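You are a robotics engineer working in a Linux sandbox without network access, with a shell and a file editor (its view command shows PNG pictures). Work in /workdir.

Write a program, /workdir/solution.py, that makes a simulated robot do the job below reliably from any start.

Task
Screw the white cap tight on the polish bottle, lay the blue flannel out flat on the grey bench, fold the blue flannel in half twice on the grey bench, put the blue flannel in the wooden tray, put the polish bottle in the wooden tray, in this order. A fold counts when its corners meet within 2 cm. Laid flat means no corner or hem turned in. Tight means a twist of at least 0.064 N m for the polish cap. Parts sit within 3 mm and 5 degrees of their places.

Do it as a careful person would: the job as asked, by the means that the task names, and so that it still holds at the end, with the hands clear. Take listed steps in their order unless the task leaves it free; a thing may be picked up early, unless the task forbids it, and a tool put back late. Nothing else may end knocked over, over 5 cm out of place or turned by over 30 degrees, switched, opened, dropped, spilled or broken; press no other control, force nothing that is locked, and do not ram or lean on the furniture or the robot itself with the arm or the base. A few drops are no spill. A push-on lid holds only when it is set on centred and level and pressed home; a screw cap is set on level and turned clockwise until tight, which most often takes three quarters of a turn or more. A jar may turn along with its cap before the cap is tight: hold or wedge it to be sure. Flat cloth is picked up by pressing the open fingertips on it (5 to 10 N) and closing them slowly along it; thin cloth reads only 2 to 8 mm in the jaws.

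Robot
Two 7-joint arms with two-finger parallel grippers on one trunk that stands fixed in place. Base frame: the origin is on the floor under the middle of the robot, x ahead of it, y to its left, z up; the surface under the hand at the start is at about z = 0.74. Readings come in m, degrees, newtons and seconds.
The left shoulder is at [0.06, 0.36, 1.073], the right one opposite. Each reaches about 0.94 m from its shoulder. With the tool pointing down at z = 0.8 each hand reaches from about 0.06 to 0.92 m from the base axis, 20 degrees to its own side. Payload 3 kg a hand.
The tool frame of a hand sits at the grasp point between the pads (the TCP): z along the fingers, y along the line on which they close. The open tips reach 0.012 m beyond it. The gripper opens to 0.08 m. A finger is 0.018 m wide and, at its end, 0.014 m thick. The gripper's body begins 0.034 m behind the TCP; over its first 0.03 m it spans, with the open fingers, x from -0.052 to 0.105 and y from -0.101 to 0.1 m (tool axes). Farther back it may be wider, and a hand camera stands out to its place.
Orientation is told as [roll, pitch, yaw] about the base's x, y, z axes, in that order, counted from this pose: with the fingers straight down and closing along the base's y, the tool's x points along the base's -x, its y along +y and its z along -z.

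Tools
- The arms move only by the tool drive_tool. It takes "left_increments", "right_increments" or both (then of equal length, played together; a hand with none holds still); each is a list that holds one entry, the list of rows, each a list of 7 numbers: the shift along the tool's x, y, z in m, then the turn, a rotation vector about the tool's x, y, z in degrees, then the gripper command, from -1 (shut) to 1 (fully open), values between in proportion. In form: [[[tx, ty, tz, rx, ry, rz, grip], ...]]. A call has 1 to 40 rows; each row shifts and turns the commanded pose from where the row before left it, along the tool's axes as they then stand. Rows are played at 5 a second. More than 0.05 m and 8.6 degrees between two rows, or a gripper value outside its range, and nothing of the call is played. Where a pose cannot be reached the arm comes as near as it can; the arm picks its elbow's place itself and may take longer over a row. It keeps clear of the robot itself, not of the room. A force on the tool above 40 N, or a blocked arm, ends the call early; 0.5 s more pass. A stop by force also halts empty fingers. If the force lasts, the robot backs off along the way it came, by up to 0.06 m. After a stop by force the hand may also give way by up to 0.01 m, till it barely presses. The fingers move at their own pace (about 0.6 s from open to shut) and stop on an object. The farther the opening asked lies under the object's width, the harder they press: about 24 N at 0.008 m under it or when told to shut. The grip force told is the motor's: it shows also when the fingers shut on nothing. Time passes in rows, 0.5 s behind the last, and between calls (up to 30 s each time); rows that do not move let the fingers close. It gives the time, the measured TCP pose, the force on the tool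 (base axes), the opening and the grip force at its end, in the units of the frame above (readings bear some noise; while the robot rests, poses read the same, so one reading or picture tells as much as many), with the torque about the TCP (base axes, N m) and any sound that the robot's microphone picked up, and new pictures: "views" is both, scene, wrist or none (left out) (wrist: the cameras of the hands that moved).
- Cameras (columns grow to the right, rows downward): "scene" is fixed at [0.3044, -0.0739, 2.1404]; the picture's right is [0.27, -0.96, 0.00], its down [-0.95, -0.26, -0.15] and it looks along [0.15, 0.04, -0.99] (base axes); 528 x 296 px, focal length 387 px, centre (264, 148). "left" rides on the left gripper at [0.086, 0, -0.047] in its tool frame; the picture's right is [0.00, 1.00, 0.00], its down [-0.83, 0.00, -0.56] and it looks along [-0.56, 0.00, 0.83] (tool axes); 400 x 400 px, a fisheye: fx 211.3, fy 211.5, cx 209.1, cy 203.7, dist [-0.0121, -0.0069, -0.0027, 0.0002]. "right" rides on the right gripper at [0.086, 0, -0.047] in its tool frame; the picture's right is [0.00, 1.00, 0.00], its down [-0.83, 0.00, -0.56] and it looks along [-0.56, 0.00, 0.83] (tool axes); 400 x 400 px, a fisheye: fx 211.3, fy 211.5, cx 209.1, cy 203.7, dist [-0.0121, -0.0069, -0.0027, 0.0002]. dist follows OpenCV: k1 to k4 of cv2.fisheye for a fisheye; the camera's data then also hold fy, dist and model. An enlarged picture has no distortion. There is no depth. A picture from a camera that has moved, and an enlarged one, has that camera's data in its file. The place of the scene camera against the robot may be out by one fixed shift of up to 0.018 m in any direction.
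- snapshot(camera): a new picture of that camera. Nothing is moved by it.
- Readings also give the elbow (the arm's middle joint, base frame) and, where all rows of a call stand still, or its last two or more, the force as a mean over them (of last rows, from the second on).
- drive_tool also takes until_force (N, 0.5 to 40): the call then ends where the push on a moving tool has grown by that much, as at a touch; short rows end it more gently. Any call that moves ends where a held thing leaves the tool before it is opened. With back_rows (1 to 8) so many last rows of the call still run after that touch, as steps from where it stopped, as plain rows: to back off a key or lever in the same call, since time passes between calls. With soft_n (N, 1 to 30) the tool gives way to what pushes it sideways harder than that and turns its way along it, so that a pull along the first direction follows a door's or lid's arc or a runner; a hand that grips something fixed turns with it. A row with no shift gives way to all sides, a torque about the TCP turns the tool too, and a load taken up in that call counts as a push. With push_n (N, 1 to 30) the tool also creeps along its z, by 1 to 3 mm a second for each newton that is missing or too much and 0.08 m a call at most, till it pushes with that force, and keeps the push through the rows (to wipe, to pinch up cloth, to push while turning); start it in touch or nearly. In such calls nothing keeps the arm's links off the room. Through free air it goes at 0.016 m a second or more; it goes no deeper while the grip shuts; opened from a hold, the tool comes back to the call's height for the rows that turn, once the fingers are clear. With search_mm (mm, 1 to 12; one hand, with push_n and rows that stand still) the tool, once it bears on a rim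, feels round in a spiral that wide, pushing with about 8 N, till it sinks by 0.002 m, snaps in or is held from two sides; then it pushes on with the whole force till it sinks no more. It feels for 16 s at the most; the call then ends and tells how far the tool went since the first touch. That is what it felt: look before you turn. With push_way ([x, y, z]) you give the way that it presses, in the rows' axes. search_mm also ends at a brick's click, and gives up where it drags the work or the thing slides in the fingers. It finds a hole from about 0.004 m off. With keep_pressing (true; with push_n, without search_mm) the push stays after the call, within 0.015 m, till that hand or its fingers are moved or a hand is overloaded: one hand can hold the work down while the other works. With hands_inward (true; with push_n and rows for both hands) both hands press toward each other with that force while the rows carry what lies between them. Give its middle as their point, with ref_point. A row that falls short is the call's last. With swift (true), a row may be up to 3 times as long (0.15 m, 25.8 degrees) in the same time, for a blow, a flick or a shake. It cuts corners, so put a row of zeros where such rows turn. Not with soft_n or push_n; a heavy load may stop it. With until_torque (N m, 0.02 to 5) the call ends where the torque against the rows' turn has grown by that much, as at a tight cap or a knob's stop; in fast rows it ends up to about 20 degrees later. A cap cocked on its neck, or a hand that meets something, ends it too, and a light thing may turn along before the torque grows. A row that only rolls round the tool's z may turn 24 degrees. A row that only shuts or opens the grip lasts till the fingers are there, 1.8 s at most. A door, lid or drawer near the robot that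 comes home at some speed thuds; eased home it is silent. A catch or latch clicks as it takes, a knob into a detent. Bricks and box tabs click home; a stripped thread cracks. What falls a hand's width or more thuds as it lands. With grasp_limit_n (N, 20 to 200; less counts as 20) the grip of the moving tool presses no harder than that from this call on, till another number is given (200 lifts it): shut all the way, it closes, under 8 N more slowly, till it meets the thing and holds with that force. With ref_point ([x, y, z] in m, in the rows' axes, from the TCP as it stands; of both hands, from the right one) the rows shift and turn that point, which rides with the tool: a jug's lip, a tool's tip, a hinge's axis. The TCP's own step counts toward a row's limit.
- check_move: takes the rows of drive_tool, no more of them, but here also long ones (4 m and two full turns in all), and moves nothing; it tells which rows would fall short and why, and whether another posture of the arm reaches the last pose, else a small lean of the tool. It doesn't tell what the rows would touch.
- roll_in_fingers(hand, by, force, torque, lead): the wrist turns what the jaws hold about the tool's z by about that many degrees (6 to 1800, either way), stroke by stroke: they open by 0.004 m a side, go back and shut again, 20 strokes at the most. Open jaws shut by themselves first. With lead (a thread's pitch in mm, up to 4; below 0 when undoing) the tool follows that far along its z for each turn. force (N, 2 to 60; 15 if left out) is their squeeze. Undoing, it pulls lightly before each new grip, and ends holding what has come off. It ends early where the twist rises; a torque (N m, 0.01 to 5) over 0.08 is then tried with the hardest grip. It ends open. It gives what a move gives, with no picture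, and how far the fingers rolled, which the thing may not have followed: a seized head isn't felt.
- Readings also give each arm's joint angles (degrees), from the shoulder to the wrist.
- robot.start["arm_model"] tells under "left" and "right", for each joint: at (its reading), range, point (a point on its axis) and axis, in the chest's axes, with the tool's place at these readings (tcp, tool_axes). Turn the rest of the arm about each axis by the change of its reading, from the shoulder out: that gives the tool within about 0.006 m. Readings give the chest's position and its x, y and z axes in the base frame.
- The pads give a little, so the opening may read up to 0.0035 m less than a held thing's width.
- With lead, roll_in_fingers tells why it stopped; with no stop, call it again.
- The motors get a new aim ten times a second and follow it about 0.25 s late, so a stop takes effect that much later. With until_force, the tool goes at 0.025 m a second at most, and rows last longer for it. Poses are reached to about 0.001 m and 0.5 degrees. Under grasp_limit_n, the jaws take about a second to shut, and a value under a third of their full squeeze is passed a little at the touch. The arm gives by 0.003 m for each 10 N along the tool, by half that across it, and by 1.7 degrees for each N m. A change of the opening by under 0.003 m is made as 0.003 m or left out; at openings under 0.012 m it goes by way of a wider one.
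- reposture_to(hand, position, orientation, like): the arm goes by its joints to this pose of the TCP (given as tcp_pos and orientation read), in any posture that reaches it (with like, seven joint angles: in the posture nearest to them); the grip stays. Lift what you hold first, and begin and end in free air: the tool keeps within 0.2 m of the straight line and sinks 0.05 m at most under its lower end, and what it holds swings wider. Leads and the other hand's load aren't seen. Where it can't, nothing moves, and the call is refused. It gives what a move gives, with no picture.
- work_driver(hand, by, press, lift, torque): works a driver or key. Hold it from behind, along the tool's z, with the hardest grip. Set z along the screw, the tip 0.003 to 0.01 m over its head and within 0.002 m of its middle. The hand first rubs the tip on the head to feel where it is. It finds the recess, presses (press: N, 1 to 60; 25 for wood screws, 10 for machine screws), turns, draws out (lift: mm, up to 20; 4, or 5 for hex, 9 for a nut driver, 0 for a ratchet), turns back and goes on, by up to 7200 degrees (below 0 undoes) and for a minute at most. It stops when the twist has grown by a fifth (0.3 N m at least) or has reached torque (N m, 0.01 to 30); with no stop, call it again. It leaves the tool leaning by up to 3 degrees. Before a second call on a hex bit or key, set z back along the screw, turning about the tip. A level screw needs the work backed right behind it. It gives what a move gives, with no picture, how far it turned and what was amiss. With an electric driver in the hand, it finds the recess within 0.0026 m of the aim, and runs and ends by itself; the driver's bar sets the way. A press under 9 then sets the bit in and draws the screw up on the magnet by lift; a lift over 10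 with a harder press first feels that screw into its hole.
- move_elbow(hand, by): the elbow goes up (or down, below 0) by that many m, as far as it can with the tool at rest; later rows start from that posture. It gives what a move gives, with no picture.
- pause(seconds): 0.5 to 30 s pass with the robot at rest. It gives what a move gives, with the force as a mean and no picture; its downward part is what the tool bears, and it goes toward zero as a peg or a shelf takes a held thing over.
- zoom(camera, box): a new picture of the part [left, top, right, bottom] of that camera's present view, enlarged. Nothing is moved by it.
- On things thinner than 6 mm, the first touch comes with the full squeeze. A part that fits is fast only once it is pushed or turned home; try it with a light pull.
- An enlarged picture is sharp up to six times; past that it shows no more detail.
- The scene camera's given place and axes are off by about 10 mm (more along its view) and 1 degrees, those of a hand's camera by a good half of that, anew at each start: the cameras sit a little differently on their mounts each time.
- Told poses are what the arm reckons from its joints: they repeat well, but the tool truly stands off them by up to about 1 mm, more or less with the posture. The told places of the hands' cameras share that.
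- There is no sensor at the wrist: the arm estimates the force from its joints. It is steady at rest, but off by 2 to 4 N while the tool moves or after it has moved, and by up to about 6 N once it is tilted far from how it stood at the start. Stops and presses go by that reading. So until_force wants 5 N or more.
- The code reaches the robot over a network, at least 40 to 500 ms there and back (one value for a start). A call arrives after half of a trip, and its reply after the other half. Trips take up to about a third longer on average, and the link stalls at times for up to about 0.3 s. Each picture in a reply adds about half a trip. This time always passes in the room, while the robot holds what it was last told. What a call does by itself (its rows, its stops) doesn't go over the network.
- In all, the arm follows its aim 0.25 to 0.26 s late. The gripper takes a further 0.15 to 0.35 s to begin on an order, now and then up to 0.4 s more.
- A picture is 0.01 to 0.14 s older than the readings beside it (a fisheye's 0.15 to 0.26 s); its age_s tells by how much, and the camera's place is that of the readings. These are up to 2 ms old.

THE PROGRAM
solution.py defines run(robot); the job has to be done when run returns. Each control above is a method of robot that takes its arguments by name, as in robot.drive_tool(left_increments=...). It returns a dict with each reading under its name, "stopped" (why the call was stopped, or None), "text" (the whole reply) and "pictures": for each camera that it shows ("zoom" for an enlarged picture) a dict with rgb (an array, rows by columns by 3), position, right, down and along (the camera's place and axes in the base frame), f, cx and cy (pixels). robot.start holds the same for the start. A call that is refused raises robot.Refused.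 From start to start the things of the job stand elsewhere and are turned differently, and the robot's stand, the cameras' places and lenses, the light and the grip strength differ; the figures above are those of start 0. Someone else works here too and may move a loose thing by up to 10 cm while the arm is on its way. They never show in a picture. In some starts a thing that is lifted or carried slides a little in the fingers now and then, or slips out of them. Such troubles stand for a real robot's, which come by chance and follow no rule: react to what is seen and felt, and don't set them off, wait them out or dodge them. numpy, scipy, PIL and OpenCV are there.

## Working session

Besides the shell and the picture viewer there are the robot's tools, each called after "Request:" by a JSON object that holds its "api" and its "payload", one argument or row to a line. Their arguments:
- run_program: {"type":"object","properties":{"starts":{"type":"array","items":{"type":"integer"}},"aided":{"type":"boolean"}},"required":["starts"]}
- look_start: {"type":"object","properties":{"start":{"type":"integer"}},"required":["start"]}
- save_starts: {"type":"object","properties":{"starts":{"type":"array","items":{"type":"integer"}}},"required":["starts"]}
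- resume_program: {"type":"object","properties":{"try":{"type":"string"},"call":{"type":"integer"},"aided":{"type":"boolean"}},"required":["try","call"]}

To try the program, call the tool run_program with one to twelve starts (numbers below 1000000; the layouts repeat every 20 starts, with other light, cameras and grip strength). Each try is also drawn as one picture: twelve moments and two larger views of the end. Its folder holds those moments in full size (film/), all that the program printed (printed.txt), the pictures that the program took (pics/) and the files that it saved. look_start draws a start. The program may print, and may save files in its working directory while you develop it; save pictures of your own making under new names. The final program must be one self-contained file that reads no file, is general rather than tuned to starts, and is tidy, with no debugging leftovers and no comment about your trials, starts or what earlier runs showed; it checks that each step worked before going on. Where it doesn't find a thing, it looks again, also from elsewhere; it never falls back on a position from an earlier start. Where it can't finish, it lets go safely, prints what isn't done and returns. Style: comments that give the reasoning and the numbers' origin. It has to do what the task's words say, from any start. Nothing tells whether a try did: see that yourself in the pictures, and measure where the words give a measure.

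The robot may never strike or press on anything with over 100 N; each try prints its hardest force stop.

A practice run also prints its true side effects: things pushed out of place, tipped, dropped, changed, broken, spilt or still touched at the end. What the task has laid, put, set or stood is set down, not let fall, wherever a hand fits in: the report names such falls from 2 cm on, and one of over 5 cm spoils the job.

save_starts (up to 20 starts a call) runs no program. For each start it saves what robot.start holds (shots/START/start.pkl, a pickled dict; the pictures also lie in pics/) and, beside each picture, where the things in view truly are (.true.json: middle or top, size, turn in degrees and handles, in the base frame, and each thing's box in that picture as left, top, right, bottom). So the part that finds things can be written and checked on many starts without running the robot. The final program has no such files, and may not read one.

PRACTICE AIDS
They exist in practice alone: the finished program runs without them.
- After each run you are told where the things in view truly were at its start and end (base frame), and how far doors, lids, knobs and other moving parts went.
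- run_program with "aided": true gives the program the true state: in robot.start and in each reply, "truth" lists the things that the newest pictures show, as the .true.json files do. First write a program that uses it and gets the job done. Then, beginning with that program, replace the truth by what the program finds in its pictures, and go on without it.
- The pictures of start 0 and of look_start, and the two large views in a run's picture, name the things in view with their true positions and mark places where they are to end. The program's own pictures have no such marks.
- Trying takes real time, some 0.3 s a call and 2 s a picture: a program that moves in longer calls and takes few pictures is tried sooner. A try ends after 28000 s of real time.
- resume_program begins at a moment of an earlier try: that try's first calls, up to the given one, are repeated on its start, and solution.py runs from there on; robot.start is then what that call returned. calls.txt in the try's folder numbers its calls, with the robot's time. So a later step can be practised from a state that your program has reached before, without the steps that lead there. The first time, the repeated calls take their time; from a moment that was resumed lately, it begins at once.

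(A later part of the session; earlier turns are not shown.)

```bash
cd /workdir; sed -n 1,420p src/c_cloth.py
```

```text
# ---------------------------------------------------------------- looking

PARK = {LEFT: (0.38, 0.33), RIGHT: (0.40, -0.55)}
SURVEY = 1.115          # TCP height from which a hand's camera takes in the whole flannel
HOVER = 0.86            # TCP height for a last look at a corner; the heap is up to 0.08 high


class Eyes:
    def __init__(self, arms):
        self.arms = arms
        self.error = {h: np.zeros(6) for h in HANDS}
        self.pads, self.white = dict.fromkeys(HANDS), {}

    def corrected(self, hand, picture):
        return remounted(dict(picture, tool=tool_axes(self.arms.pose[hand])), self.error[hand])

    def picture(self, hand):
        """The picture that came with the last move, or a new one."""
        reply = self.arms.reply
        if hand not in reply.get("pictures", {}):
            reply = self.arms.robot.snapshot(camera=hand)
        return self.corrected(hand, reply["pictures"][hand])

    def enlarged(self, hand, picture, middle, radius, z=BENCH):
        ring = [[*(np.asarray(middle)[:2] + radius * heading(a)), z] for a in range(0, 360, 30)]
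        pixels = project(picture, ring)
        size = int(np.clip(np.ptp(pixels, axis=0).max(), 66, 300))
        left, top = np.clip((pixels.min(0) + pixels.max(0) - size) / 2, 0, 400 - size).astype(int).tolist()
        reply = self.arms.robot.zoom(camera=hand, box=[left, top, left + size, top + size])
        return self.corrected(hand, reply["pictures"]["zoom"])

    def calibrate(self):
        """Finds each camera's true place and the bench's colour in it. Returns the last pictures."""
        taken = {h: [] for h in HANDS}
        # low enough for the pads to stand against the bench, and turned so that the background changes
        for x, y, z, yaw in [(0.44, 0.27, 0.97, 0), (0.40, 0.20, 0.95, -10), (0.42, 0.22, 0.95, 25),
                             (0.60, 0.30, 0.96, 35), (0.56, 0.20, 0.97, 5), (0.44, 0.20, 1.10, 0),
                             (0.62, 0.22, 0.95, 20), (0.38, 0.30, 0.95, 45), (0.44, 0.20, 1.10, 0)]:
            self.arms.must({h: [(pose((x, SIDE[h] * y - 0.05), z, -SIDE[h] * yaw), 0.08)] for h in HANDS},
                           look=True)
            for hand in HANDS:
                taken[hand].append(self.picture(hand))
                pads = z > 1 and not self.pads[hand] and find_pads(taken[hand], self.arms.pose[hand][:3])
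                if pads:
                    error, _, misfit = fit_mount(pads)
                    if misfit < 11:
                        self.pads[hand], self.error[hand] = pads, error
            if all(self.pads.values()):
                break
        pictures = {h: self.picture(h) for h in HANDS}
        for hand in HANDS:
            plan = Plan([pictures[hand]], (0.65, -0.15), (0.2, 0.35), grain=0.003)
            tint = plan.tint(0)[plan.seen]
            white = np.median(tint, 0)
            for width in (0.25, 0.15, 0.08):
                white = np.median(tint[np.abs(tint - white).max(1) < width], 0)
            self.white[hand] = white
        return pictures

    def survey(self, hand, middle, radius, yaw=None, aside=0.0):
        """Takes the hand's camera over a place. Returns its picture."""
        arms = self.arms
        yaw = arms.pose[hand][3] if yaw is None else yaw
        while not yaw_fits(hand, middle, yaw, 30):
            yaw -= np.sign(yaw - bearing(outward(hand, middle))) * 10
        # the camera sees 20 degrees behind itself, 0.14 m from this height, and rides 0.086 m behind the TCP
        goal = pose(middle + heading(yaw) * (0.086 - max(0.06, radius - 0.13)) + heading(yaw + 90) * aside, SURVEY, yaw)
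        while not in_reach(hand, goal):
            goal = moved(goal, 0.01 * outward(hand, goal) * (-1 if stretch(hand, goal) > 0.4 else 1))
        arms.must({hand: [moved(arms.pose[hand], z=max(CLEAR, arms.pose[hand][2])), goal]}, turn=8.4, look=True)
        return self.picture(hand)


# ---------------------------------------------------------------- the flannel

SHORT, LONG = 0.314, 0.392      # the flannel's sides
INSET = 0.029                   # from a corner's tip to the middle of a pinch: both fingertips lie on the cloth
SPAN = 0.034                    # opening for that pinch
HELD = 0.0015                   # two plies read 0.002 or more, empty jaws 0.001 or less


class Hold:
    """A pinched corner: `twist` is the hand's yaw less the bearing of the corner's bisector."""

    def __init__(self, twist, span):
        self.twist, self.span = twist, span


class Flannel:
    def __init__(self, arms, eyes, site):
        self.arms, self.eyes, self.site = arms, eyes, site
        self.middle, self.radius = site.flannel, 0.2

    def park(self, hand):
        here = self.arms.pose[hand]
        yaw = here[3] if yaw_fits(hand, PARK[hand], here[3], 25) else 0
        if np.linalg.norm(here[:2] - PARK[hand]) > 0.02:
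            self.arms.must({hand: [moved(here, z=max(here[2], CLEAR + 0.05)), pose(PARK[hand], 1.0, yaw)]})

    def look(self, yaw=None, aside=0.0):
        """The flannel's outline, seen by the right hand from above."""
        self.park(LEFT)
        for _ in range(4):
            self.picture = picture = self.eyes.survey(RIGHT, self.middle, self.radius, yaw, aside)
            white = self.eyes.white[RIGHT]
            rough = flannel_outline(Plan([picture], self.middle, 0.4, grain=0.002), white)
            if rough is None:
                raise Failed("the flannel is not to be seen")
            middle, radius = cv2.minEnclosingCircle(rough.astype("f4"))
            whole = open_view(picture, on_bench(middle + (rough - middle) * 1.06)).all()
            self.middle, self.radius = np.array(middle), radius + 0.02
            if whole:
                break
        sharp = self.eyes.enlarged(RIGHT, picture, self.middle, self.radius)
        self.plan = Plan([picture, sharp], self.middle, self.radius + 0.02)
        outline = flannel_outline(self.plan, white)
        keep('look', self.plan.rgb.astype('u1'), self.plan.origin, outline)  # DEV
        return outline

    def close_look(self, hand, xy, z=BENCH + 0.002):
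        """The outline round a place in the hand's present picture."""
        plan = Plan([self.eyes.picture(hand)], xy, 0.1, z)
        outline = flannel_outline(plan, self.eyes.white[hand])
        keep('near', plan.rgb.astype('u1'), plan.origin, outline)  # DEV
        if outline is None:
            raise Failed("the flannel is not where it was")
        return outline

    def corner_near(self, hand, tip, within=0.06):
        near = [c for c in holds_on(self.close_look(hand, tip), tip) if np.linalg.norm(c.tip - tip) < within]
        return min(near, key=lambda c: c.flaw + np.linalg.norm(c.tip - tip) / 0.015, default=None)

    def press(self, hand, q, lowest=BENCH + TIPS - 0.004):
        """Sets the fingertips down on what lies under pose q."""
        arms = self.arms
        start = max(q[2], lowest + 0.014)
        arms.must({hand: [moved(q, z=start + 0.02), moved(q, z=start)]})
        arms.go({hand: [moved(q, z=lowest)]}, step=0.002, until_force=5)

    def stroke(self, hand, by, opening, push):
        """Opens or shuts the jaws slowly while the tips press on the cloth and the hand moves `by`."""
        here, before = self.arms.pose[hand], self.arms.opening[hand]
        count = max(4, int(abs(opening - before) / 0.004))
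        path = [(moved(here, by * k / count), before + (opening - before) * k / count) for k in range(count + 1)]
        return self.arms.go({hand: [None] + path}, push_n=push)

    def pinch(self, hand, tip, way, twist, inset=INSET, span=SPAN):
        """Pinches up the cloth at a corner. The hand moves inward by half the opening as it
        shuts, so that the rest of the cloth stays where it is. True if the jaws hold it."""
        arms = self.arms
        q = pose(tip + inset * way, 0.76, twist + bearing(way))
        q[3] = arms.pose[hand][3] + wrap(q[3] - arms.pose[hand][3])
        arms.must({hand: [(moved(q, z=0.82), span)]})
        self.press(hand, q)
        self.stroke(hand, way * span / 2, 0.0, 7)
        return arms.go({hand: [moved(arms.pose[hand], up=0.025)]}) and arms.width[hand] > HELD

    def way_over(self, hand, corner, twist):
        yaw = min((bearing(corner.way) + twist + k for k in (-360, 0, 360)),
                  key=lambda y: abs(SIDE[hand] * (y - bearing(outward(hand, corner.tip))) + 45))
        above = pose(corner.tip + INSET * corner.way, HOVER, yaw)
        here = self.arms.pose[hand]
        return [(moved(here, z=max(here[2], HOVER)), SPAN), moved(above, z=max(HOVER, min(here[2], 0.95))), above]

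    def take(self, hand, corner, twists):
        """Tries to pinch a corner with each hand yaw in turn, looking closely before each try."""
        for twist in twists:
            path = self.way_over(hand, corner, twist)
            if not self.arms.can({hand: path}):
                continue
            self.arms.must({hand: path}, look=True)
            corner = self.corner_near(hand, corner.tip)
            if corner is None:
                return None
            print('take', hand, twist, _r(corner.tip), _r(corner.way), corner.flaw); cloth()  # DEV
            if self.pinch(hand, corner.tip, corner.way, twist):
                return Hold(twist, SPAN)
        return None

    def unpinch(self, hand, way, span):
        """Sets a pinch down and undoes it: the opening fingertips spread the cloth out again."""
        arms = self.arms
        # coming down inward turns the dangling tip outward, so that it isn't tucked under
        here = moved(arms.pose[hand], way * 0.02, z=BENCH + TIPS + 0.004)
        arms.must({hand: [here]}, step=0.005)
        arms.go({hand: [moved(here, z=BENCH + TIPS - 0.004)]}, step=0.002, until_force=5)
        self.stroke(hand, -way * (span / 2 + 0.026), span, 5)
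        arms.must({hand: [moved(arms.pose[hand], up=0.04)]})

    def check_held(self):
        if min(self.arms.width.values()) < HELD:
            raise Failed("the flannel is not in both hands")

    def let_go(self):
        """Lowers whatever part of the flannel is still held onto the middle of its place, and opens."""
        arms, site = self.arms, self.site
        holding = [h for h in HANDS if arms.opening[h] < 0.002 and arms.width[h] > HELD]
        for hand in HANDS:
            if hand not in holding:
                arms.go({hand: [(moved(arms.pose[hand], up=0.02), 0.04)]})
                self.park(hand)
        if any(arms.pose[h][2] > 0.8 for h in holding):
            middle = np.mean([arms.pose[h][:2] for h in holding], 0)
            by = np.array([site.front + 0.2, site.left - 0.15]) - middle
            by *= next((k for k in (1, 0.75, 0.5, 0.25) if all(
                reaching(h, moved(arms.pose[h], k * by, z=0.79, lean=(0, 0)), 25) is not None for h in holding)), 0)
            arms.go({h: [moved(arms.pose[h], 0.6 * by), moved(arms.pose[h], by, z=0.79)] for h in holding}, step=0.03)
            self.middle, self.radius = middle + by, 0.3
        if holding:
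            arms.go({h: [(None, 0.04)] * 3 + [moved(arms.pose[h], z=CLEAR)] for h in holding})

    def choose_pair(self, outline, tried):
        """Two places with a short hem between them, for the left and the right hand."""
        holds = holds_on(outline, SHOULDER[LEFT][:2])
        if area(outline) > 0.7 * SHORT * LONG:
            sheet = Sheet(outline)
            return [min(holds, key=lambda c: np.linalg.norm(c.tip - sheet.corners[k])) for k in (0, 3)]

        def cost(pair):
            a, b = pair
            chord, askew = np.linalg.norm(a.tip - b.tip), abs(wrap(bearing(b.tip - a.tip) + 90))
            between = (a.index - b.index) % len(outline) * 0.001
            # one free hem runs straight and is about as long as the short side
            hem = min(behind + 8 * (1 - chord / length) + max(0, 0.26 - length, length - 0.33) / 0.05
                      for length, behind in ((between, 0), (len(outline) * 0.001 - between, 2)))
            failed = sum(np.linalg.norm(c.tip - tip) < 0.02 for c in pair for tip in tried)
            return (a.flaw + b.flaw + askew / 90 + hem + np.linalg.norm(a.tip - SHOULDER[LEFT][:2]) / 0.05
                    + 2 * failed + 100 * (askew > 115) + 1000 * max(0, 0.15 - chord))

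        return min(((a, b) for a in holds for b in holds if a.index != b.index), key=cost)

    def bring_near(self, corner):
        """The right hand drags a corner to where the left one reaches it."""
        site = self.site
        hold = self.take(RIGHT, corner, (90, 0))
        if hold:
            here = self.arms.pose[RIGHT]
            goal = np.array([site.front + 0.09, site.left - 0.04])
            goal = here[:2] + unit(goal - here[:2]) * min(np.linalg.norm(goal - here[:2]),
                                                          np.linalg.norm(here[:2] - SHOULDER[LEFT][:2]) - 0.72)
            self.arms.must({RIGHT: [moved(here, z=0.79), pose(goal, 0.79, here[3])]}, step=0.03)
            self.unpinch(RIGHT, heading(here[3] - hold.twist), hold.span)

    def hang_and_lay(self, a, b):
        arms, site = self.arms, self.site
        holds = {RIGHT: self.take(RIGHT, b, (0, -90))}
        if not holds[RIGHT]:
            return
        here = arms.pose[RIGHT]
        twists = (-90, 0) if holds[RIGHT].twist == 0 else (0, -90)
        aside = unit(unit(b.tip - a.tip) + [0, -1.5])
        for shift in (0, 0.04, 0.04, 0.04):
            here = moved(here, shift * aside)
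            arms.must({RIGHT: [moved(here, z=0.80, lean=-30 * aside)]}, step=0.025)
            path = self.way_over(LEFT, a, twists[0])
            if arms.can({LEFT: path + [moved(path[-1], 0.03 * a.way, z=0.76)]}):
                break
        holds[LEFT] = self.take(LEFT, a, twists)
        if not holds[LEFT]:
            self.park(LEFT)
            arms.must({RIGHT: [moved(here, z=0.78)]})
            self.unpinch(RIGHT, heading(here[3] - holds[RIGHT].twist), SPAN)
            return
        # Up and round until the hands stand side by side, leaning apart so that the arms keep clear.
        start = {h: arms.pose[h] for h in HANDS}
        middle, gap = (start[LEFT] + start[RIGHT])[:2] / 2, (start[LEFT] - start[RIGHT])[:2]
        yaw = {h: -135 * SIDE[h] + holds[h].twist for h in HANDS}
        hang = np.array([max(site.front - 0.02, 0.25), site.left - SHORT / 2])
        paths = {h: [] for h in HANDS}
        for share, z, lean in [(0, 0.82, 15), (0.15, 0.95, 22), (0.55, 1.08, 22), (1, 1.13, 10)]:
            across = heading(bearing(gap) + min(1, 1.6 * share) * wrap(90 - bearing(gap)))
            apart = np.linalg.norm(gap) + share * max(0, 0.23 - np.linalg.norm(gap))
            for h in HANDS:
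                paths[h].append(pose(middle + share * (hang - middle) + SIDE[h] * across * apart / 2, z,
                                     start[h][3] + share * (yaw[h] - start[h][3]),
                                     -SIDE[h] * unit(across + [0, 1.5]) * (lean if share or h == LEFT else 28)))
        arms.must(paths, step=0.035)
        arms.go({RIGHT: [moved(arms.pose[RIGHT], (0, arms.pose[LEFT][1] - 0.37 - arms.pose[RIGHT][1]))]},
                step=0.004, until_force=6)
        self.check_held()
        apart = arms.pose[LEFT][1] - arms.pose[RIGHT][1] - 0.004
        depth = LONG if apart < 0.295 else SHORT
        print('apart', apart, arms.width)  # DEV
        y = {LEFT: site.left - 0.035, RIGHT: site.left - 0.035 - apart}
        end = site.front + 0.02 + depth - 0.035
        while reaching(LEFT, pose((end + 0.015, y[LEFT]), 0.755, 0), 17) is None:
            end -= 0.005
        x = hang[0]
        way = [(x, BENCH + depth - 0.03), (x, BENCH + depth - 0.14), (x + 0.08, BENCH + depth - 0.21),
               (end - 0.04, 0.788), (end, 0.777)]
        # close to the trunk the fingers point back, or the elbows would have to fold too far
        paths = {h: [pose((x, y[h]), z, yaw[h], (-np.clip((0.35 - x) * 220, 0, 22), 0)) for x, z in way]
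                 for h in HANDS}
        lean = reaching(LEFT, pose((end + 0.015, y[LEFT]), 0.755, 0), 17)[4:]
        paths[LEFT][-2:] = [moved(q, lean=lean) for q in paths[LEFT][-2:]]
        arms.must(paths, step=0.03)
        for hand in HANDS:
            self.unpinch(hand, heading(-135 * SIDE[hand]), holds[hand].span)
        self.middle, self.radius = np.array([end - depth / 2 + 0.03, (y[LEFT] + y[RIGHT]) / 2]), 0.27

    def rub(self, hand, start, end):
        """Drags the top ply from one place to another under the shut fingertips."""
        arms = self.arms
        yaw = fitting_yaw(hand, start, bearing(outward(hand, start)), 0)
        leans = [reaching(hand, pose(xy, BENCH + TIPS, yaw), 25) for xy in (start, end)]
        if any(lean is None for lean in leans):
            raise Failed("a corner of the flannel is out of reach")
        q = pose(start, 0.768, yaw, max((r[4:] for r in leans), key=np.linalg.norm))
        arms.must({hand: [(moved(arms.pose[hand], z=max(arms.pose[hand][2], CLEAR)), 0.0), moved(q, z=CLEAR)]})
        self.press(hand, q)
        arms.go({hand: [None, moved(arms.pose[hand], end - start)]}, step=0.005, push_n=5)
        arms.must({hand: [moved(arms.pose[hand], z=HOVER)]}, look=True)

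    def turn_out(self, sheet, k):
        """Frees a corner that is turned in. Lifted from behind, the tip drops out; it is set down
        trailing, and drawn back to its place."""
        arms, goal, gap = self.arms, sheet.corners[k], sheet.gaps[k]
        corner = Corner(sheet.outline, np.linalg.norm(sheet.outline - goal, axis=1).argmin())
        corner.way = way = unit(unit(sheet.corners[k - 1] - goal) + unit(sheet.corners[k - 3] - goal))
        corner.tip = goal + 2 * gap * way
        paths = (self.way_over(RIGHT, corner, twist) for twist in (90, -90))
        path = min(paths, key=lambda p: abs(p[-1][3] - bearing(outward(RIGHT, goal)) - 45))
        arms.must({RIGHT: path})
        if self.pinch(RIGHT, corner.tip, way, path[-1][3] - bearing(way)):
            here, flap = arms.pose[RIGHT], 2 * gap + 0.012
            arms.must({RIGHT: [moved(here, z=0.77 + flap), moved(here, 0.5 * flap * way, z=0.76 + 0.7 * flap),
                               moved(here, 1.3 * flap * way, z=0.762), (None, SPAN), None,
                               moved(here, 1.3 * flap * way, z=HOVER)]}, step=0.012, look=True)
            corner = self.corner_near(RIGHT, goal + 1.3 * flap * way)
            if corner is not None:
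                self.rub(RIGHT, corner.tip + 0.014 * corner.way, goal + 0.01 * way)

    def draw_out(self, sheet):
        """Pulls out a wrinkle by the corner whose two sides fall shortest."""
        sides = np.roll(sheet.corners, -1, 0) - sheet.corners
        missing = np.maximum([SHORT, LONG, SHORT, LONG] - np.linalg.norm(sides, axis=1), 0)
        stretched = sides * (missing / np.linalg.norm(sides, axis=1))[:, None]
        pulls = np.roll(stretched, 1, 0) - stretched
        k = 2 + np.linalg.norm(pulls[2:], axis=1).argmax()
        start = sheet.corners[k] + (0.016 + sheet.gaps[k]) * unit(sheet.middle - sheet.corners[k])
        self.rub(RIGHT, start, start + 1.2 * pulls[k])

    def draw_on(self, sheet, by):
        """Slides the flannel farther onto the bench under the open fingertips, at its far hem."""
        arms = self.arms
        start = sheet.corners[2:].mean(0) - 0.022 * sheet.ahead
        q = pose(start, 0.768, 0)
        lean = reaching(RIGHT, moved(q, (by, 0), z=BENCH + TIPS), way=np.array([1.0, 0]))[4:]
        arms.must({RIGHT: [(moved(q, z=CLEAR, lean=lean), 0.08)]}, turn=8.4)
        self.press(RIGHT, moved(q, lean=lean))
        arms.go({RIGHT: [None, moved(arms.pose[RIGHT], (by, 0))]}, step=0.008, push_n=7)
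        arms.must({RIGHT: [moved(arms.pose[RIGHT], z=HOVER)]})

    def spread(self, tries=8):
        """Lays the flannel flat with its long sides pointing away. Returns it as a Sheet."""
        mended, tried, laid = 0, [], False
        for _ in range(tries):
            outline = self.look()
            cloth('look')  # DEV
            sheet = Sheet(outline)
            sharp = [c.tip for c in corners_of(outline) if c.flaw < 1.5]
            # a corner that has only slid inward keeps its sharp tip; one that is turned in is cut off
            tucks = [gap * all(np.linalg.norm(tip - corner) > 0.015 for tip in sharp)
                     for gap, corner in zip(sheet.gaps, sheet.corners)]
            print('# sheet', _r([sheet.length, sheet.width, sheet.dent]), _r(sheet.gaps), _r(tucks), _r(sheet.corners))  # DEV
            slack = np.array([LONG - sheet.length, SHORT - sheet.width])
            whole = -0.012 < slack.min() and slack.max() < 0.035 and sheet.dent < 0.015
            short_of = self.site.front + 0.015 + LONG - sheet.corners[2:, 0].min()
            try:
                if laid and short_of > 0.008 and abs(slack[1]) < 0.02 and sheet.length > 0.17:
                    laid = False
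                    self.draw_on(sheet, short_of + 0.005)
                elif whole and max(tucks) < 0.006 and slack.max() < 0.01 and sheet.dent < 0.01:
                    return sheet
                elif whole and mended < 3 and max(tucks) < 0.045:
                    mended += 1
                    if max(tucks) < 0.006:
                        self.draw_out(sheet)
                    else:
                        self.turn_out(sheet, int(np.argmax(tucks)))
                else:
                    a, b = self.choose_pair(outline, tried)
                    mended, laid = 0, in_reach(LEFT, pose(a.tip + (INSET + SPAN / 2) * a.way, 0.752, 0))
                    if laid:
                        tried += [a.tip, b.tip]
                        self.hang_and_lay(a, b)
                    else:
                        self.bring_near(a)
            except Failed as trouble:
                print('# trouble', trouble)  # DEV
                self.let_go()
        raise Failed("the flannel is not laid flat")

    # ------------------------------------------------------------ folding

    def measure(self, sheet):
        """Two more looks, one from beside the last and one turned round, tell how the camera
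        is tilted and turned on its mount, and so the corners' places to about a millimetre."""
        yaw = self.arms.pose[RIGHT][3]
        views = [(self.picture, sheet.corners)]
        to_body = np.sign(heading(yaw + 90) @ (SHOULDER[RIGHT][:2] + [0.45, 0] - sheet.middle))
        turned = yaw + 180 * np.sign(bearing(outward(RIGHT, sheet.middle)) + 45 - yaw)
        for yaw, aside in ((yaw, 0.17 * to_body), (turned, 0)):
            corners = Sheet(self.look(yaw, aside)).corners
            views.append((self.picture, corners))
        error, corners, misfit = fit_mount(self.eyes.pads[RIGHT], views)
        C = cloth('flat')[:, :2]; C = C[np.argsort([(bearing(p - C.mean(0)) - 90) % 360 for p in C])]  # DEV
        keep('views', self.eyes.pads[RIGHT], views)  # DEV
        print('# mount', _r(1000 * error, 1), round(misfit, 1), _r(1000 * (corners - C), 0))  # DEV
        self.eyes.error[RIGHT] = error
        sheet.place(corners)

    def drape(self, drop, end, line, drag, leans_up, leans_down):
        """Lifts the middle line, which both hands hold, till the halves hang together `drop` long.
        Turns it to the bearing `line` and lays them down so that its middle ends at `end`."""
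        arms, start = self.arms, dict(self.arms.pose)
        middle, gap = (start[LEFT] + start[RIGHT])[:2] / 2, (start[LEFT] - start[RIGHT])[:2]
        way, top = heading(line - 90), BENCH + TIPS + drop - 0.012
```

```bash
cd /workdir; sed -n '421,$p' src/c_cloth.py; cat dev/hook.py dev/site0.py dev/exp.py
```

```text
        def both(xy, z, share, leans):
            turn = share * wrap(line - bearing(gap))
            half = heading(bearing(gap) + turn) * np.linalg.norm(gap) / 2
            return {h: pose(xy + SIDE[h] * half, z, start[h][3] + turn, (0, -SIDE[h] * lean))
                    for h, lean in zip(HANDS, leans)}

        while drag > 0.03 and any(reaching(h, q, 12) is None
                                  for h, q in both(end - way * (drop + drag), top, 1, leans_up).items()):
            drag -= 0.005
        print('# drag', drag)  # DEV
        begin = end - way * (drop + drag)
        first = np.minimum(leans_up, (15, 30))
        lift = [both(middle + (begin - middle) * k, top + 0.025, k, first + (leans_up - first) * k)
                for k in (0, 0.25, 0.5, 0.75, 1)]
        # A shallow start sweeps the hems back; the last stretch draws out whatever has turned under.
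        lay = [both(begin + way * gone, z, 1, leans_up + np.subtract(leans_down, leans_up) * down) for gone, z, down in [
            (0, top, 0), (0.15 * drop + 0.65 * drag, top - 0.28 * drop, 0.2),
            (0.7 * drop + 0.65 * drag, top - 0.7 * drop, 0.7), (drop + 0.7 * drag, 0.78, 1), (drop + drag, 0.765, 1)]]
        for stages, step in ((lift, 0.025), (lay, 0.018)):
            arms.must({h: [kept_over(reaching(h, stage[h]), RIM + 0.004 if h == LEFT else BENCH + 0.004)
                           for stage in stages] for h in HANDS}, step=step, turn=6, look=True)
            cloth('hang' if stages is lift else 'down')  # DEV
            self.check_held()
        self.middle, self.radius = end - way * drop / 2, np.hypot(drop, np.linalg.norm(gap) + 0.04) / 2 + 0.02

    def fold_once(self, sheet):
        """Pinches up the middle line at both hems, and lays the fold down beside the tray."""
        arms, site = self.arms, self.site
        self.measure(sheet)
        # The sides are a little out of square, so the line lies between the hems' way and the square one.
        hems = unit(sheet.corners[0] + sheet.corners[3] - sheet.corners[1] - sheet.corners[2])
        across = unit(V['hems'] * hems + (1 - V['hems']) * sheet.left)
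        span = 0.046
        grasp = {h: pose(sheet.middle - V['back'] * sheet.ahead + SIDE[h] * across * (sheet.width / 2 - 0.016),
                         BENCH + TIPS, bearing(across) - 180 * (h == LEFT)) for h in HANDS}
        grasp[LEFT] = reaching(LEFT, grasp[LEFT], 21, -across)
        if grasp[LEFT] is None:
            raise Failed("the flannel lies out of the left hand's reach")
        arms.must({h: [(moved(grasp[h], z=0.95), span), moved(grasp[h], z=0.80), moved(grasp[h], z=0.763)]
                   for h in HANDS}, turn=8.4)
        for hand in HANDS:
            arms.go({hand: [moved(grasp[hand], z=0.748)]}, step=0.002, until_force=5)
        for hand in (RIGHT, LEFT):
            self.stroke(hand, np.zeros(2), 0.0, 7)
        arms.must({h: [moved(arms.pose[h], up=0.012)] for h in HANDS})
        self.check_held()
        # The left hand ends in front of the right one; they lean apart to keep the arms clear.
        self.drape(LONG / 2, np.array([site.fold_from + SHORT / 2, site.left - 0.03]), 176, 0.1, (45, 15), (11, 9))
        arms.must({h: [(None, 0.03)] * 3 + [moved(arms.pose[h], z=CLEAR)] for h in HANDS})

    def scoop(self, hand, edge, inward, yaw, span, tilt):
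        """Grasps all plies at an edge. One fingertip stands on the cloth; the other, tilted down
        onto the bench 0.005 m outside, sweeps the edge up against it. Returns the edge's place."""
        arms = self.arms
        sine = np.sin(np.radians(tilt))
        z = BENCH + TIPS + (span / 2 + 0.014) * sine
        offset = inward * (span / 2 - 0.005 - TIPS * sine)
        above = pose(edge + offset, 0.83, yaw, inward * tilt)
        here = arms.pose[hand]
        arms.must({hand: [(moved(here, z=max(here[2], CLEAR)), span), moved(above, z=max(CLEAR, min(here[2], 0.93))),
                          above]}, turn=8.4, look=True)
        outline = self.close_look(hand, edge, BENCH + 0.004)
        edge = edge_along(outline, edge + 0.03 * inward, -inward)
        q = pose(edge + offset, z, yaw, inward * tilt)
        arms.must({hand: [moved(q, up=0.04), moved(q, up=0.018)]})
        arms.go({hand: [moved(q, up=-0.008)]}, step=0.002, until_force=5)
        here, count = arms.pose[hand], int(span / 0.004)
        sweep = [(moved(here, inward * span / 2 * k / count, up=-span / 2 * sine * k / count), span * (1 - k / count))
                 for k in range(count + 1)]
        arms.go({hand: [None] * 2 + sweep + [None] * 2}, push_n=7)
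        arms.must({hand: [moved(arms.pose[hand], up=0.02, lean=(0, 0))]}, look=True)
        cloth('scoop')  # DEV
        return edge

    def nip(self, edge, inward, span):
        """Pinches along the open side with the fingertips' outer edges, on the lower ply's margin."""
        arms = self.arms
        yaw = bearing(inward) - 180
        for _ in range(3):
            above = pose(edge, 0.83, yaw, inward * 25)
            here = arms.pose[RIGHT]
            arms.must({RIGHT: [(moved(here, z=max(here[2], 0.83)), span), moved(above, z=max(0.83, min(here[2], 0.93))),
                               above]}, turn=8.4, look=True)
            outline = self.close_look(RIGHT, edge, BENCH + 0.002)
            edge = edge_along(outline, edge + 0.03 * inward, -inward)
            self.eyes.enlarged(RIGHT, self.eyes.picture(RIGHT), edge, 0.04)  # DEV
            self.press(RIGHT, pose(edge + V['nip'] * inward, 0.77, yaw, inward * 25))
            self.stroke(RIGHT, np.zeros(2), 0.0, 7)
            arms.go({RIGHT: [moved(arms.pose[RIGHT], up=0.015)]}, look=True)
            cloth('nip')  # DEV
            if arms.width[RIGHT] > HELD:
                return

    def fold_again(self, sheet):
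        """Lifts the middle line once more: at the open side both plies, at the folded side the top one."""
        arms, tray = self.arms, self.site.tray
        ahead, left, span = sheet.ahead, sheet.left, 0.046
        edge = edge_along(sheet.outline, sheet.corners[1:3].mean(0) + 0.03 * left + V['off'] * ahead, -left)
        fold = edge_along(sheet.outline, edge + 0.1 * left, left)
        if V['how'] == 'scoop':
            self.scoop(RIGHT, edge, left, bearing(ahead), V['span2'], 1.8)
            arms.must({RIGHT: [kept_over(moved(arms.pose[RIGHT], z=0.765, lean=left * 28), BENCH + 0.004)]})
        else:
            self.nip(edge, left, span)
        grasp = reaching(LEFT, pose(fold - 0.022 * left, BENCH + TIPS, bearing(left) - 180, -10 * left), 15, -left)
        if grasp is None:
            raise Failed("the flannel lies out of the left hand's reach")
        arms.must({LEFT: [(moved(grasp, 0.06 * left, z=CLEAR), span), moved(grasp, z=0.80)]}, turn=8.4)
        self.press(LEFT, moved(grasp, z=0.77))
        self.stroke(LEFT, np.zeros(2), 0.0, 7)
        arms.must({LEFT: [moved(arms.pose[LEFT], up=0.015)]}, look=True)
        cloth('pinch')  # DEV
        self.check_held()
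        # It is laid square to the tray, as far along it as the left hand reaches.
        beside, along = -TRAY[1] / 2 - 0.055, TRAY[0] / 2 - 0.03
        while reaching(LEFT, pose(tray.at(along, beside), 0.765, 0), 17) is None:
            along -= 0.005
        end = tray.at(along, beside - np.linalg.norm((arms.pose[LEFT] - arms.pose[RIGHT])[:2]) / 2)
        self.drape(SHORT / 2, end, bearing(tray.across), V['drag'], (15, V['lean']), (12, 25))
        arms.must({h: [(None, 0.03)] * 3 + [moved(arms.pose[h], -0.02 * arms.pose[h][4:] / 20, z=CLEAR)] for h in HANDS})

    def into_tray(self, sheet):
        """Draws the folded flannel over the tray's rim by its closed side, toward one end of the tray."""
        arms, tray = self.arms, self.site.tray
        room = TRAY / 2 - 0.005
        goal = tray.at(np.sign(tray.local(sheet.middle)[0]) * (room[0] - sheet.length / 2 - 0.018), 0)
        # pulled in line with its middle it doesn't turn
        edge = edge_along(sheet.outline, sheet.middle, unit(goal - sheet.middle))
        end = tray.at(tray.local(goal + edge - sheet.middle)[0], room[1] - 0.012)
        hand = min(HANDS, key=lambda h: max(stretch(h, pose(xy, BENCH + TIPS, 0)) for xy in (edge, end)))
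        self.park(OTHER[hand])
        edge = self.scoop(hand, edge, -sheet.left, bearing(sheet.ahead), 0.055, V['tilt'])
        here = arms.pose[hand]
        held = (edge - here[:2]) @ sheet.left
        print('# transfer', hand, held, _r(end))  # DEV
        end = pose(end - held * tray.across, 0.772, bearing(tray.along))
        way = (end - here)[:2]
        arms.must({hand: [moved(here, 0.08 * way, z=V['zt']), moved(end, -0.55 * way, z=V['zt'])]}, step=0.012, look=True)
        cloth('half')  # DEV
        arms.must({hand: [moved(end, -0.25 * way, z=0.80), moved(end, 0.008 * tray.across, z=0.79), end]}, step=0.012, look=True)
        cloth('down')  # DEV
        arms.must({hand: [(moved(end, tray.across * 0.02 * k / 4), 0.036 * k / 4) for k in range(1, 5)] + [None] * 2
                   + [moved(end, tray.across * 0.02, z=CLEAR)]}, step=0.02)
        self.middle, self.radius = goal, 0.15

import time as _time, pickle as _pickle, os as _os, sys as _sys
_L=[]; _D=[]; TRUTH={}
def print(*a):
    _L.append(" ".join(str(x) for x in a)); open("log.txt","w").write("\n".join(_L)+"\n")
def _r(v,n=3): return np.round(np.asarray(v,float),n).tolist()
def _see(r):
    for t in r.get('truth') or []: TRUTH[t['name']]=t
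def cloth(tag=''):
    f=TRUTH.get('blue flannel')
    if not f: return None
    C=np.array(f['own_corners'])
    print('S',tag,C.tolist(),f['lies_open'],f['top_z'],'sides',[round(float(np.linalg.norm(C[i]-C[(i+1)%4])),3) for i in range(4)]); return C
def keep(tag,*things):
    _D.append((tag,things,dict(TRUTH))); _pickle.dump(_D,open('keep.pkl','wb'))
class Spy:
    def __init__(s,robot): s.r=robot; s.start=robot.start; s.Refused=robot.Refused; s.n=0; s.t=robot.start.get('time_s',0); _see(robot.start)
    def __getattr__(s,name):
        def call(**kw):
            t0=_time.time(); r=getattr(s.r,name)(**kw); s.n+=1; _see(r)
            for k,p in (r.get('pictures') or {}).items(): cv2.imwrite('c%03d_%s.jpg'%(s.n,k),p['rgb'][:,:,::-1],[1,92])
            f=_sys._getframe(1)
            while f.f_code.co_name in('go','must','can'): f=f.f_back
            tag='%d %s:%s'%(s.n,f.f_code.co_name,f.f_lineno)
            ex=' | '.join(l for l in r['text'].split('\n') if not l.startswith(('left_','right_','chest','time_s','left joints','right joints','stopped','stops so far')))
            if name=='check_move': print(tag,'check',ex[:200])
            elif 'time_s' in r and 'left_tcp_pos' in r:
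                hs=[h for h in HANDS if h+'_increments' in kw or kw.get('hand')==h] or HANDS
                print(tag,'t%.0f+%.1f(%.0f)'%(r['time_s'],r['time_s']-s.t,_time.time()-t0),*['%s%s%s w%.1f F%s'%(h[0],_r(r[h+'_tcp_pos']),np.round(r[h+'_orientation']).astype(int).tolist(),1000*r[h+'_width'],np.round(r[h+'_contact_force']).astype(int).tolist()) for h in hs],(r['stopped'] or '')[:110],ex[:220]); s.t=r['time_s']
            return r
        return call
class Site0:
    def __init__(s):
        b=TRUTH['grey bench']['top']; t=TRUTH['care tray']; s.front=b[0]-.435; s.right=b[1]-.71
        s.tray=Tray(t['top'][:2],t['yaw']+90); s.left=s.tray.right-0.02
        s.flannel=np.array(TRUTH['blue flannel']['centre'][:2])
        x=s.tray.middle[0]-0.16-0.14
        while x>0.3 and reaching(LEFT,pose((x+SHORT,s.left-0.06),0.77,0),22) is None: x-=0.005
        s.fold_from=max(s.front+0.02,0.36,x)
def begin(robot):
    robot=Spy(robot); arms=Arms(robot); eyes=Eyes(arms); eyes.calibrate(); print('cal',{h:_r(1000*e,1) for h,e in eyes.error.items()},eyes.white)
    site=Site0(); return arms,eyes,site,Flannel(arms,eyes,site)
START=int(_os.getcwd().split('start')[-1])
V={}
def inspect(F,tag,points,yaw):
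    for p in points:
        F.arms.must({RIGHT:[(moved(F.arms.pose[RIGHT],z=max(F.arms.pose[RIGHT][2],0.9)),0.08),pose(p+0.02*heading(yaw),0.88,yaw)]},turn=8.4,look=True)
        pic=F.eyes.picture(RIGHT); keep(tag,p,pic,F.eyes.enlarged(RIGHT,pic,p,0.045),F.eyes.white[RIGHT])
def run(robot):
    arms,eyes,site,F=begin(robot); v=(START//20)%12
    V.update(how=['scoop','nip'][v%2],drag=0.13,off=0.0,span2=0.046,lean=[[30,60],[25,25]][v%2][v//2%2],nip=[0.0055,0.002][v//2%2],tilt=6.5,zt=0.818,
             hems=[0.3,0.3,0.0][v//4],back=[0.005,0.008][v%2])
    print('# variant',V,site.fold_from)
    try:
        sheet=F.spread(6); F.fold_once(sheet); sheet=Sheet(F.look()); cloth('fold1')
        print('# sheet', _r([sheet.length, sheet.width, sheet.dent]), _r(sheet.gaps), _r(sheet.corners))
        inspect(F,'one',sheet.corners[1:3],-90)
        F.fold_again(sheet); sheet=Sheet(F.look()); C=cloth('fold2')
        print('# sheet', _r([sheet.length, sheet.width, sheet.dent]), _r(sheet.gaps), _r(sheet.corners))
        inspect(F,'two',sheet.corners[1:2],-100+bearing(outward(RIGHT,sheet.corners[1])))
        F.into_tray(sheet); F.look(); cloth('tray')
    except Failed as e: print('FAILED',e)
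```

```bash
cd /workdir; ls runs | tail -30; ls runs/033_start290 | head -50; sed -n 55,90p runs/033_start290/calls.txt | cut -c1-200; grep -n "S \|# " runs/033_start290/log.txt | cut -c1-250
```

```text
032_start378
032_start392
032_start403
032_start437
032_start456
032_start465
033_start249
033_start274
033_start290
033_start307
033_start324
033_start353
033_start378
033_start392
033_start403
033_start437
033_start456
033_start465
034_start494
034_start517
034_start525
034_start544
034_start567
034_start590
034_start613
034_start626
034_start655
034_start661
034_start682
034_start700
c001_left.jpg
c001_right.jpg
c002_left.jpg
c002_right.jpg
c003_left.jpg
c003_right.jpg
c004_left.jpg
c004_right.jpg
c005_left.jpg
c005_right.jpg
c006_left.jpg
c006_right.jpg
c008_right.jpg
c009_zoom.jpg
c011_right.jpg
c022_right.jpg
c023_zoom.jpg
c025_right.jpg
c034_left.jpg
c052_right.jpg
c053_right.jpg
c054_zoom.jpg
c055_right.jpg
c056_right.jpg
c057_right.jpg
c058_right.jpg
c059_zoom.jpg
c060_right.jpg
c061_zoom.jpg
c068_left.jpg
c068_right.jpg
c069_left.jpg
c069_right.jpg
c072_right.jpg
c073_zoom.jpg
c074_right.jpg
c078_right.jpg
c084_left.jpg
c085_left.jpg
c085_right.jpg
c086_left.jpg
c086_right.jpg
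c089_right.jpg
c090_zoom.jpg
c091_right.jpg
c095_right.jpg
c096_right.jpg
c097_right.jpg
c099_right.jpg
c100_zoom.jpg
55 112.7 s drive_tool
56 114.1 s drive_tool
57 115.5 s drive_tool
58 117.0 s drive_tool
59 117.3 s zoom
60 123.0 s drive_tool
61 123.3 s zoom
62 128.7 s drive_tool
63 131.0 s drive_tool
64 133.2 s drive_tool
65 142.3 s drive_tool
66 152.2 s drive_tool
67 153.1 s drive_tool
68 158.8 s drive_tool
69 163.7 s drive_tool
70 166.4 s drive_tool
71 170.3 s drive_tool
72 172.8 s drive_tool
73 173.1 s zoom
74 179.8 s drive_tool
75 180.9 s drive_tool
76 183.9 s drive_tool
77 187.2 s drive_tool
78 188.3 s drive_tool
79 190.1 s drive_tool
80 193.8 s drive_tool
81 194.9 s drive_tool
82 197.7 s drive_tool
83 206.2 s drive_tool
84 207.2 s drive_tool
85 210.4 s drive_tool
86 215.1 s drive_tool
87 217.6 s drive_tool
88 222.2 s drive_tool
89 224.7 s drive_tool
90 225.0 s zoom
8:# variant {'drag': 0.04, 'off': 0.0, 'span2': 0.035, 'lean': 28, 'tilt': 6.5, 'zt': 0.818} 0.36
11:S look [[0.434, -0.427, 0.75], [0.52, -0.465, 0.741], [0.678, -0.508, 0.741], [0.493, -0.341, 0.741]] 0.29 0.817 sides [0.094, 0.164, 0.249, 0.105]
12:# sheet [0.223, 0.158, 0.025] [0.01, 0.076, 0.003, 0.021] [0.01, 0.076, 0.003, 0.021] [[0.533, -0.353], [0.361, -0.558], [0.679, -0.488], [0.653, -0.347]]
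16:S  [[0.434, -0.427, 0.75], [0.52, -0.465, 0.741], [0.678, -0.508, 0.741], [0.493, -0.341, 0.741]] 0.29 0.817 sides [0.094, 0.164, 0.249, 0.105]
28:S look [[0.434, -0.421, 0.741], [0.501, -0.443, 0.741], [0.66, -0.347, 0.741], [0.372, -0.228, 0.741]] 0.45 0.801 sides [0.071, 0.186, 0.312, 0.203]
29:# sheet [0.241, 0.231, 0.027] [0.025, 0.018, 0.012, 0.019] [0.025, 0.018, 0.012, 0.019] [[0.365, -0.205], [0.356, -0.478], [0.516, -0.49], [0.667, -0.329]]
33:S  [[0.434, -0.421, 0.741], [0.501, -0.443, 0.741], [0.66, -0.347, 0.741], [0.372, -0.228, 0.741]] 0.45 0.801 sides [0.071, 0.186, 0.312, 0.203]
44:S  [[0.434, -0.421, 0.741], [0.501, -0.443, 0.741], [0.641, -0.345, 0.791], [0.374, -0.228, 0.741]] 0.44 0.806 sides [0.071, 0.178, 0.296, 0.202]
65:S look [[0.304, -0.189, 0.745], [0.288, -0.503, 0.741], [0.679, -0.527, 0.745], [0.693, -0.222, 0.741]] 0.99 0.747 sides [0.314, 0.392, 0.305, 0.39]
66:# sheet [0.391, 0.311, 0.003] [0.002, 0.005, 0.004, 0.011] [0.0, 0.0, 0.0, 0.0] [[0.304, -0.193], [0.286, -0.502], [0.683, -0.526], [0.689, -0.213]]
72:S flat [[0.304, -0.189, 0.745], [0.288, -0.503, 0.741], [0.679, -0.527, 0.745], [0.693, -0.222, 0.741]] 0.99 0.747 sides [0.314, 0.392, 0.305, 0.39]
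73:# mount [-9.3, -3.0, 4.7, 2.4, -3.3, 0.5] 3.4 [[-1.0, -3.0], [-2.0, 3.0], [3.0, 3.0], [-4.0, 11.0]]
81:S hang [[0.337, -0.455, 0.772], [0.652, -0.461, 0.762], [0.659, -0.448, 0.765], [0.351, -0.444, 0.771]] 0.08 0.963 sides [0.315, 0.015, 0.308, 0.018]
83:S down [[0.348, -0.388, 0.741], [0.661, -0.401, 0.742], [0.672, -0.392, 0.741], [0.358, -0.381, 0.741]] 0.48 0.769 sides [0.313, 0.014, 0.314, 0.012]
87:S fold1 [[0.348, -0.388, 0.741], [0.661, -0.401, 0.742], [0.672, -0.392, 0.741], [0.358, -0.381, 0.741]] 0.5 0.758 sides [0.313, 0.014, 0.314, 0.012]
88:# sheet [0.318, 0.198, 0.002] [0.001, 0.006, 0.009, 0.0] [[0.361, -0.19], [0.347, -0.391], [0.669, -0.4], [0.674, -0.205]]
94:S scoop [[0.366, -0.396, 0.741], [0.641, -0.408, 0.741], [0.667, -0.398, 0.742], [0.369, -0.383, 0.741]] 0.47 0.772 sides [0.275, 0.028, 0.298, 0.013]
101:S pinch [[0.362, -0.379, 0.741], [0.644, -0.386, 0.742], [0.667, -0.377, 0.743], [0.365, -0.368, 0.741]] 0.45 0.773 sides [0.282, 0.025, 0.302, 0.011]
103:S hang [[0.433, -0.364, 0.77], [0.492, -0.394, 0.802], [0.474, -0.284, 0.741], [0.413, -0.291, 0.741]] 0.14 0.925 sides [0.074, 0.127, 0.061, 0.081]
105:S down [[0.502, -0.36, 0.741], [0.603, -0.411, 0.741], [0.5, -0.279, 0.741], [0.486, -0.274, 0.761]] 0.29 0.776 sides [0.113, 0.167, 0.025, 0.09]
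109:S fold2 [[0.499, -0.362, 0.741], [0.603, -0.413, 0.741], [0.496, -0.28, 0.741], [0.482, -0.276, 0.761]] 0.31 0.778 sides [0.116, 0.171, 0.025, 0.09]
110:# sheet [0.198, 0.198, 0.023] [0.037, 0.008, 0.035, 0.007] [[0.49, -0.177], [0.51, -0.353], [0.706, -0.421], [0.682, -0.186]]
116:S scoop [[0.495, -0.361, 0.741], [0.606, -0.415, 0.741], [0.492, -0.29, 0.741], [0.482, -0.283, 0.765]] 0.28 0.795 sides [0.123, 0.169, 0.027, 0.083]
117:# transfer right 0.05026706907042926 [0.575, 0.059]
119:S half [[0.482, -0.232, 0.741], [0.642, -0.368, 0.741], [0.493, -0.262, 0.741], [0.476, -0.173, 0.764]] 0.25 0.837 sides [0.21, 0.183, 0.093, 0.064]
121:S down [[0.449, -0.076, 0.746], [0.499, -0.222, 0.741], [0.513, -0.204, 0.741], [0.468, 0.002, 0.76]] 0.27 0.795 sides [0.154, 0.023, 0.212, 0.081]
124:S tray [[0.448, -0.078, 0.746], [0.499, -0.222, 0.741], [0.513, -0.204, 0.741], [0.462, 0.0, 0.753]] 0.3 0.793 sides [0.153, 0.023, 0.211, 0.08]
```

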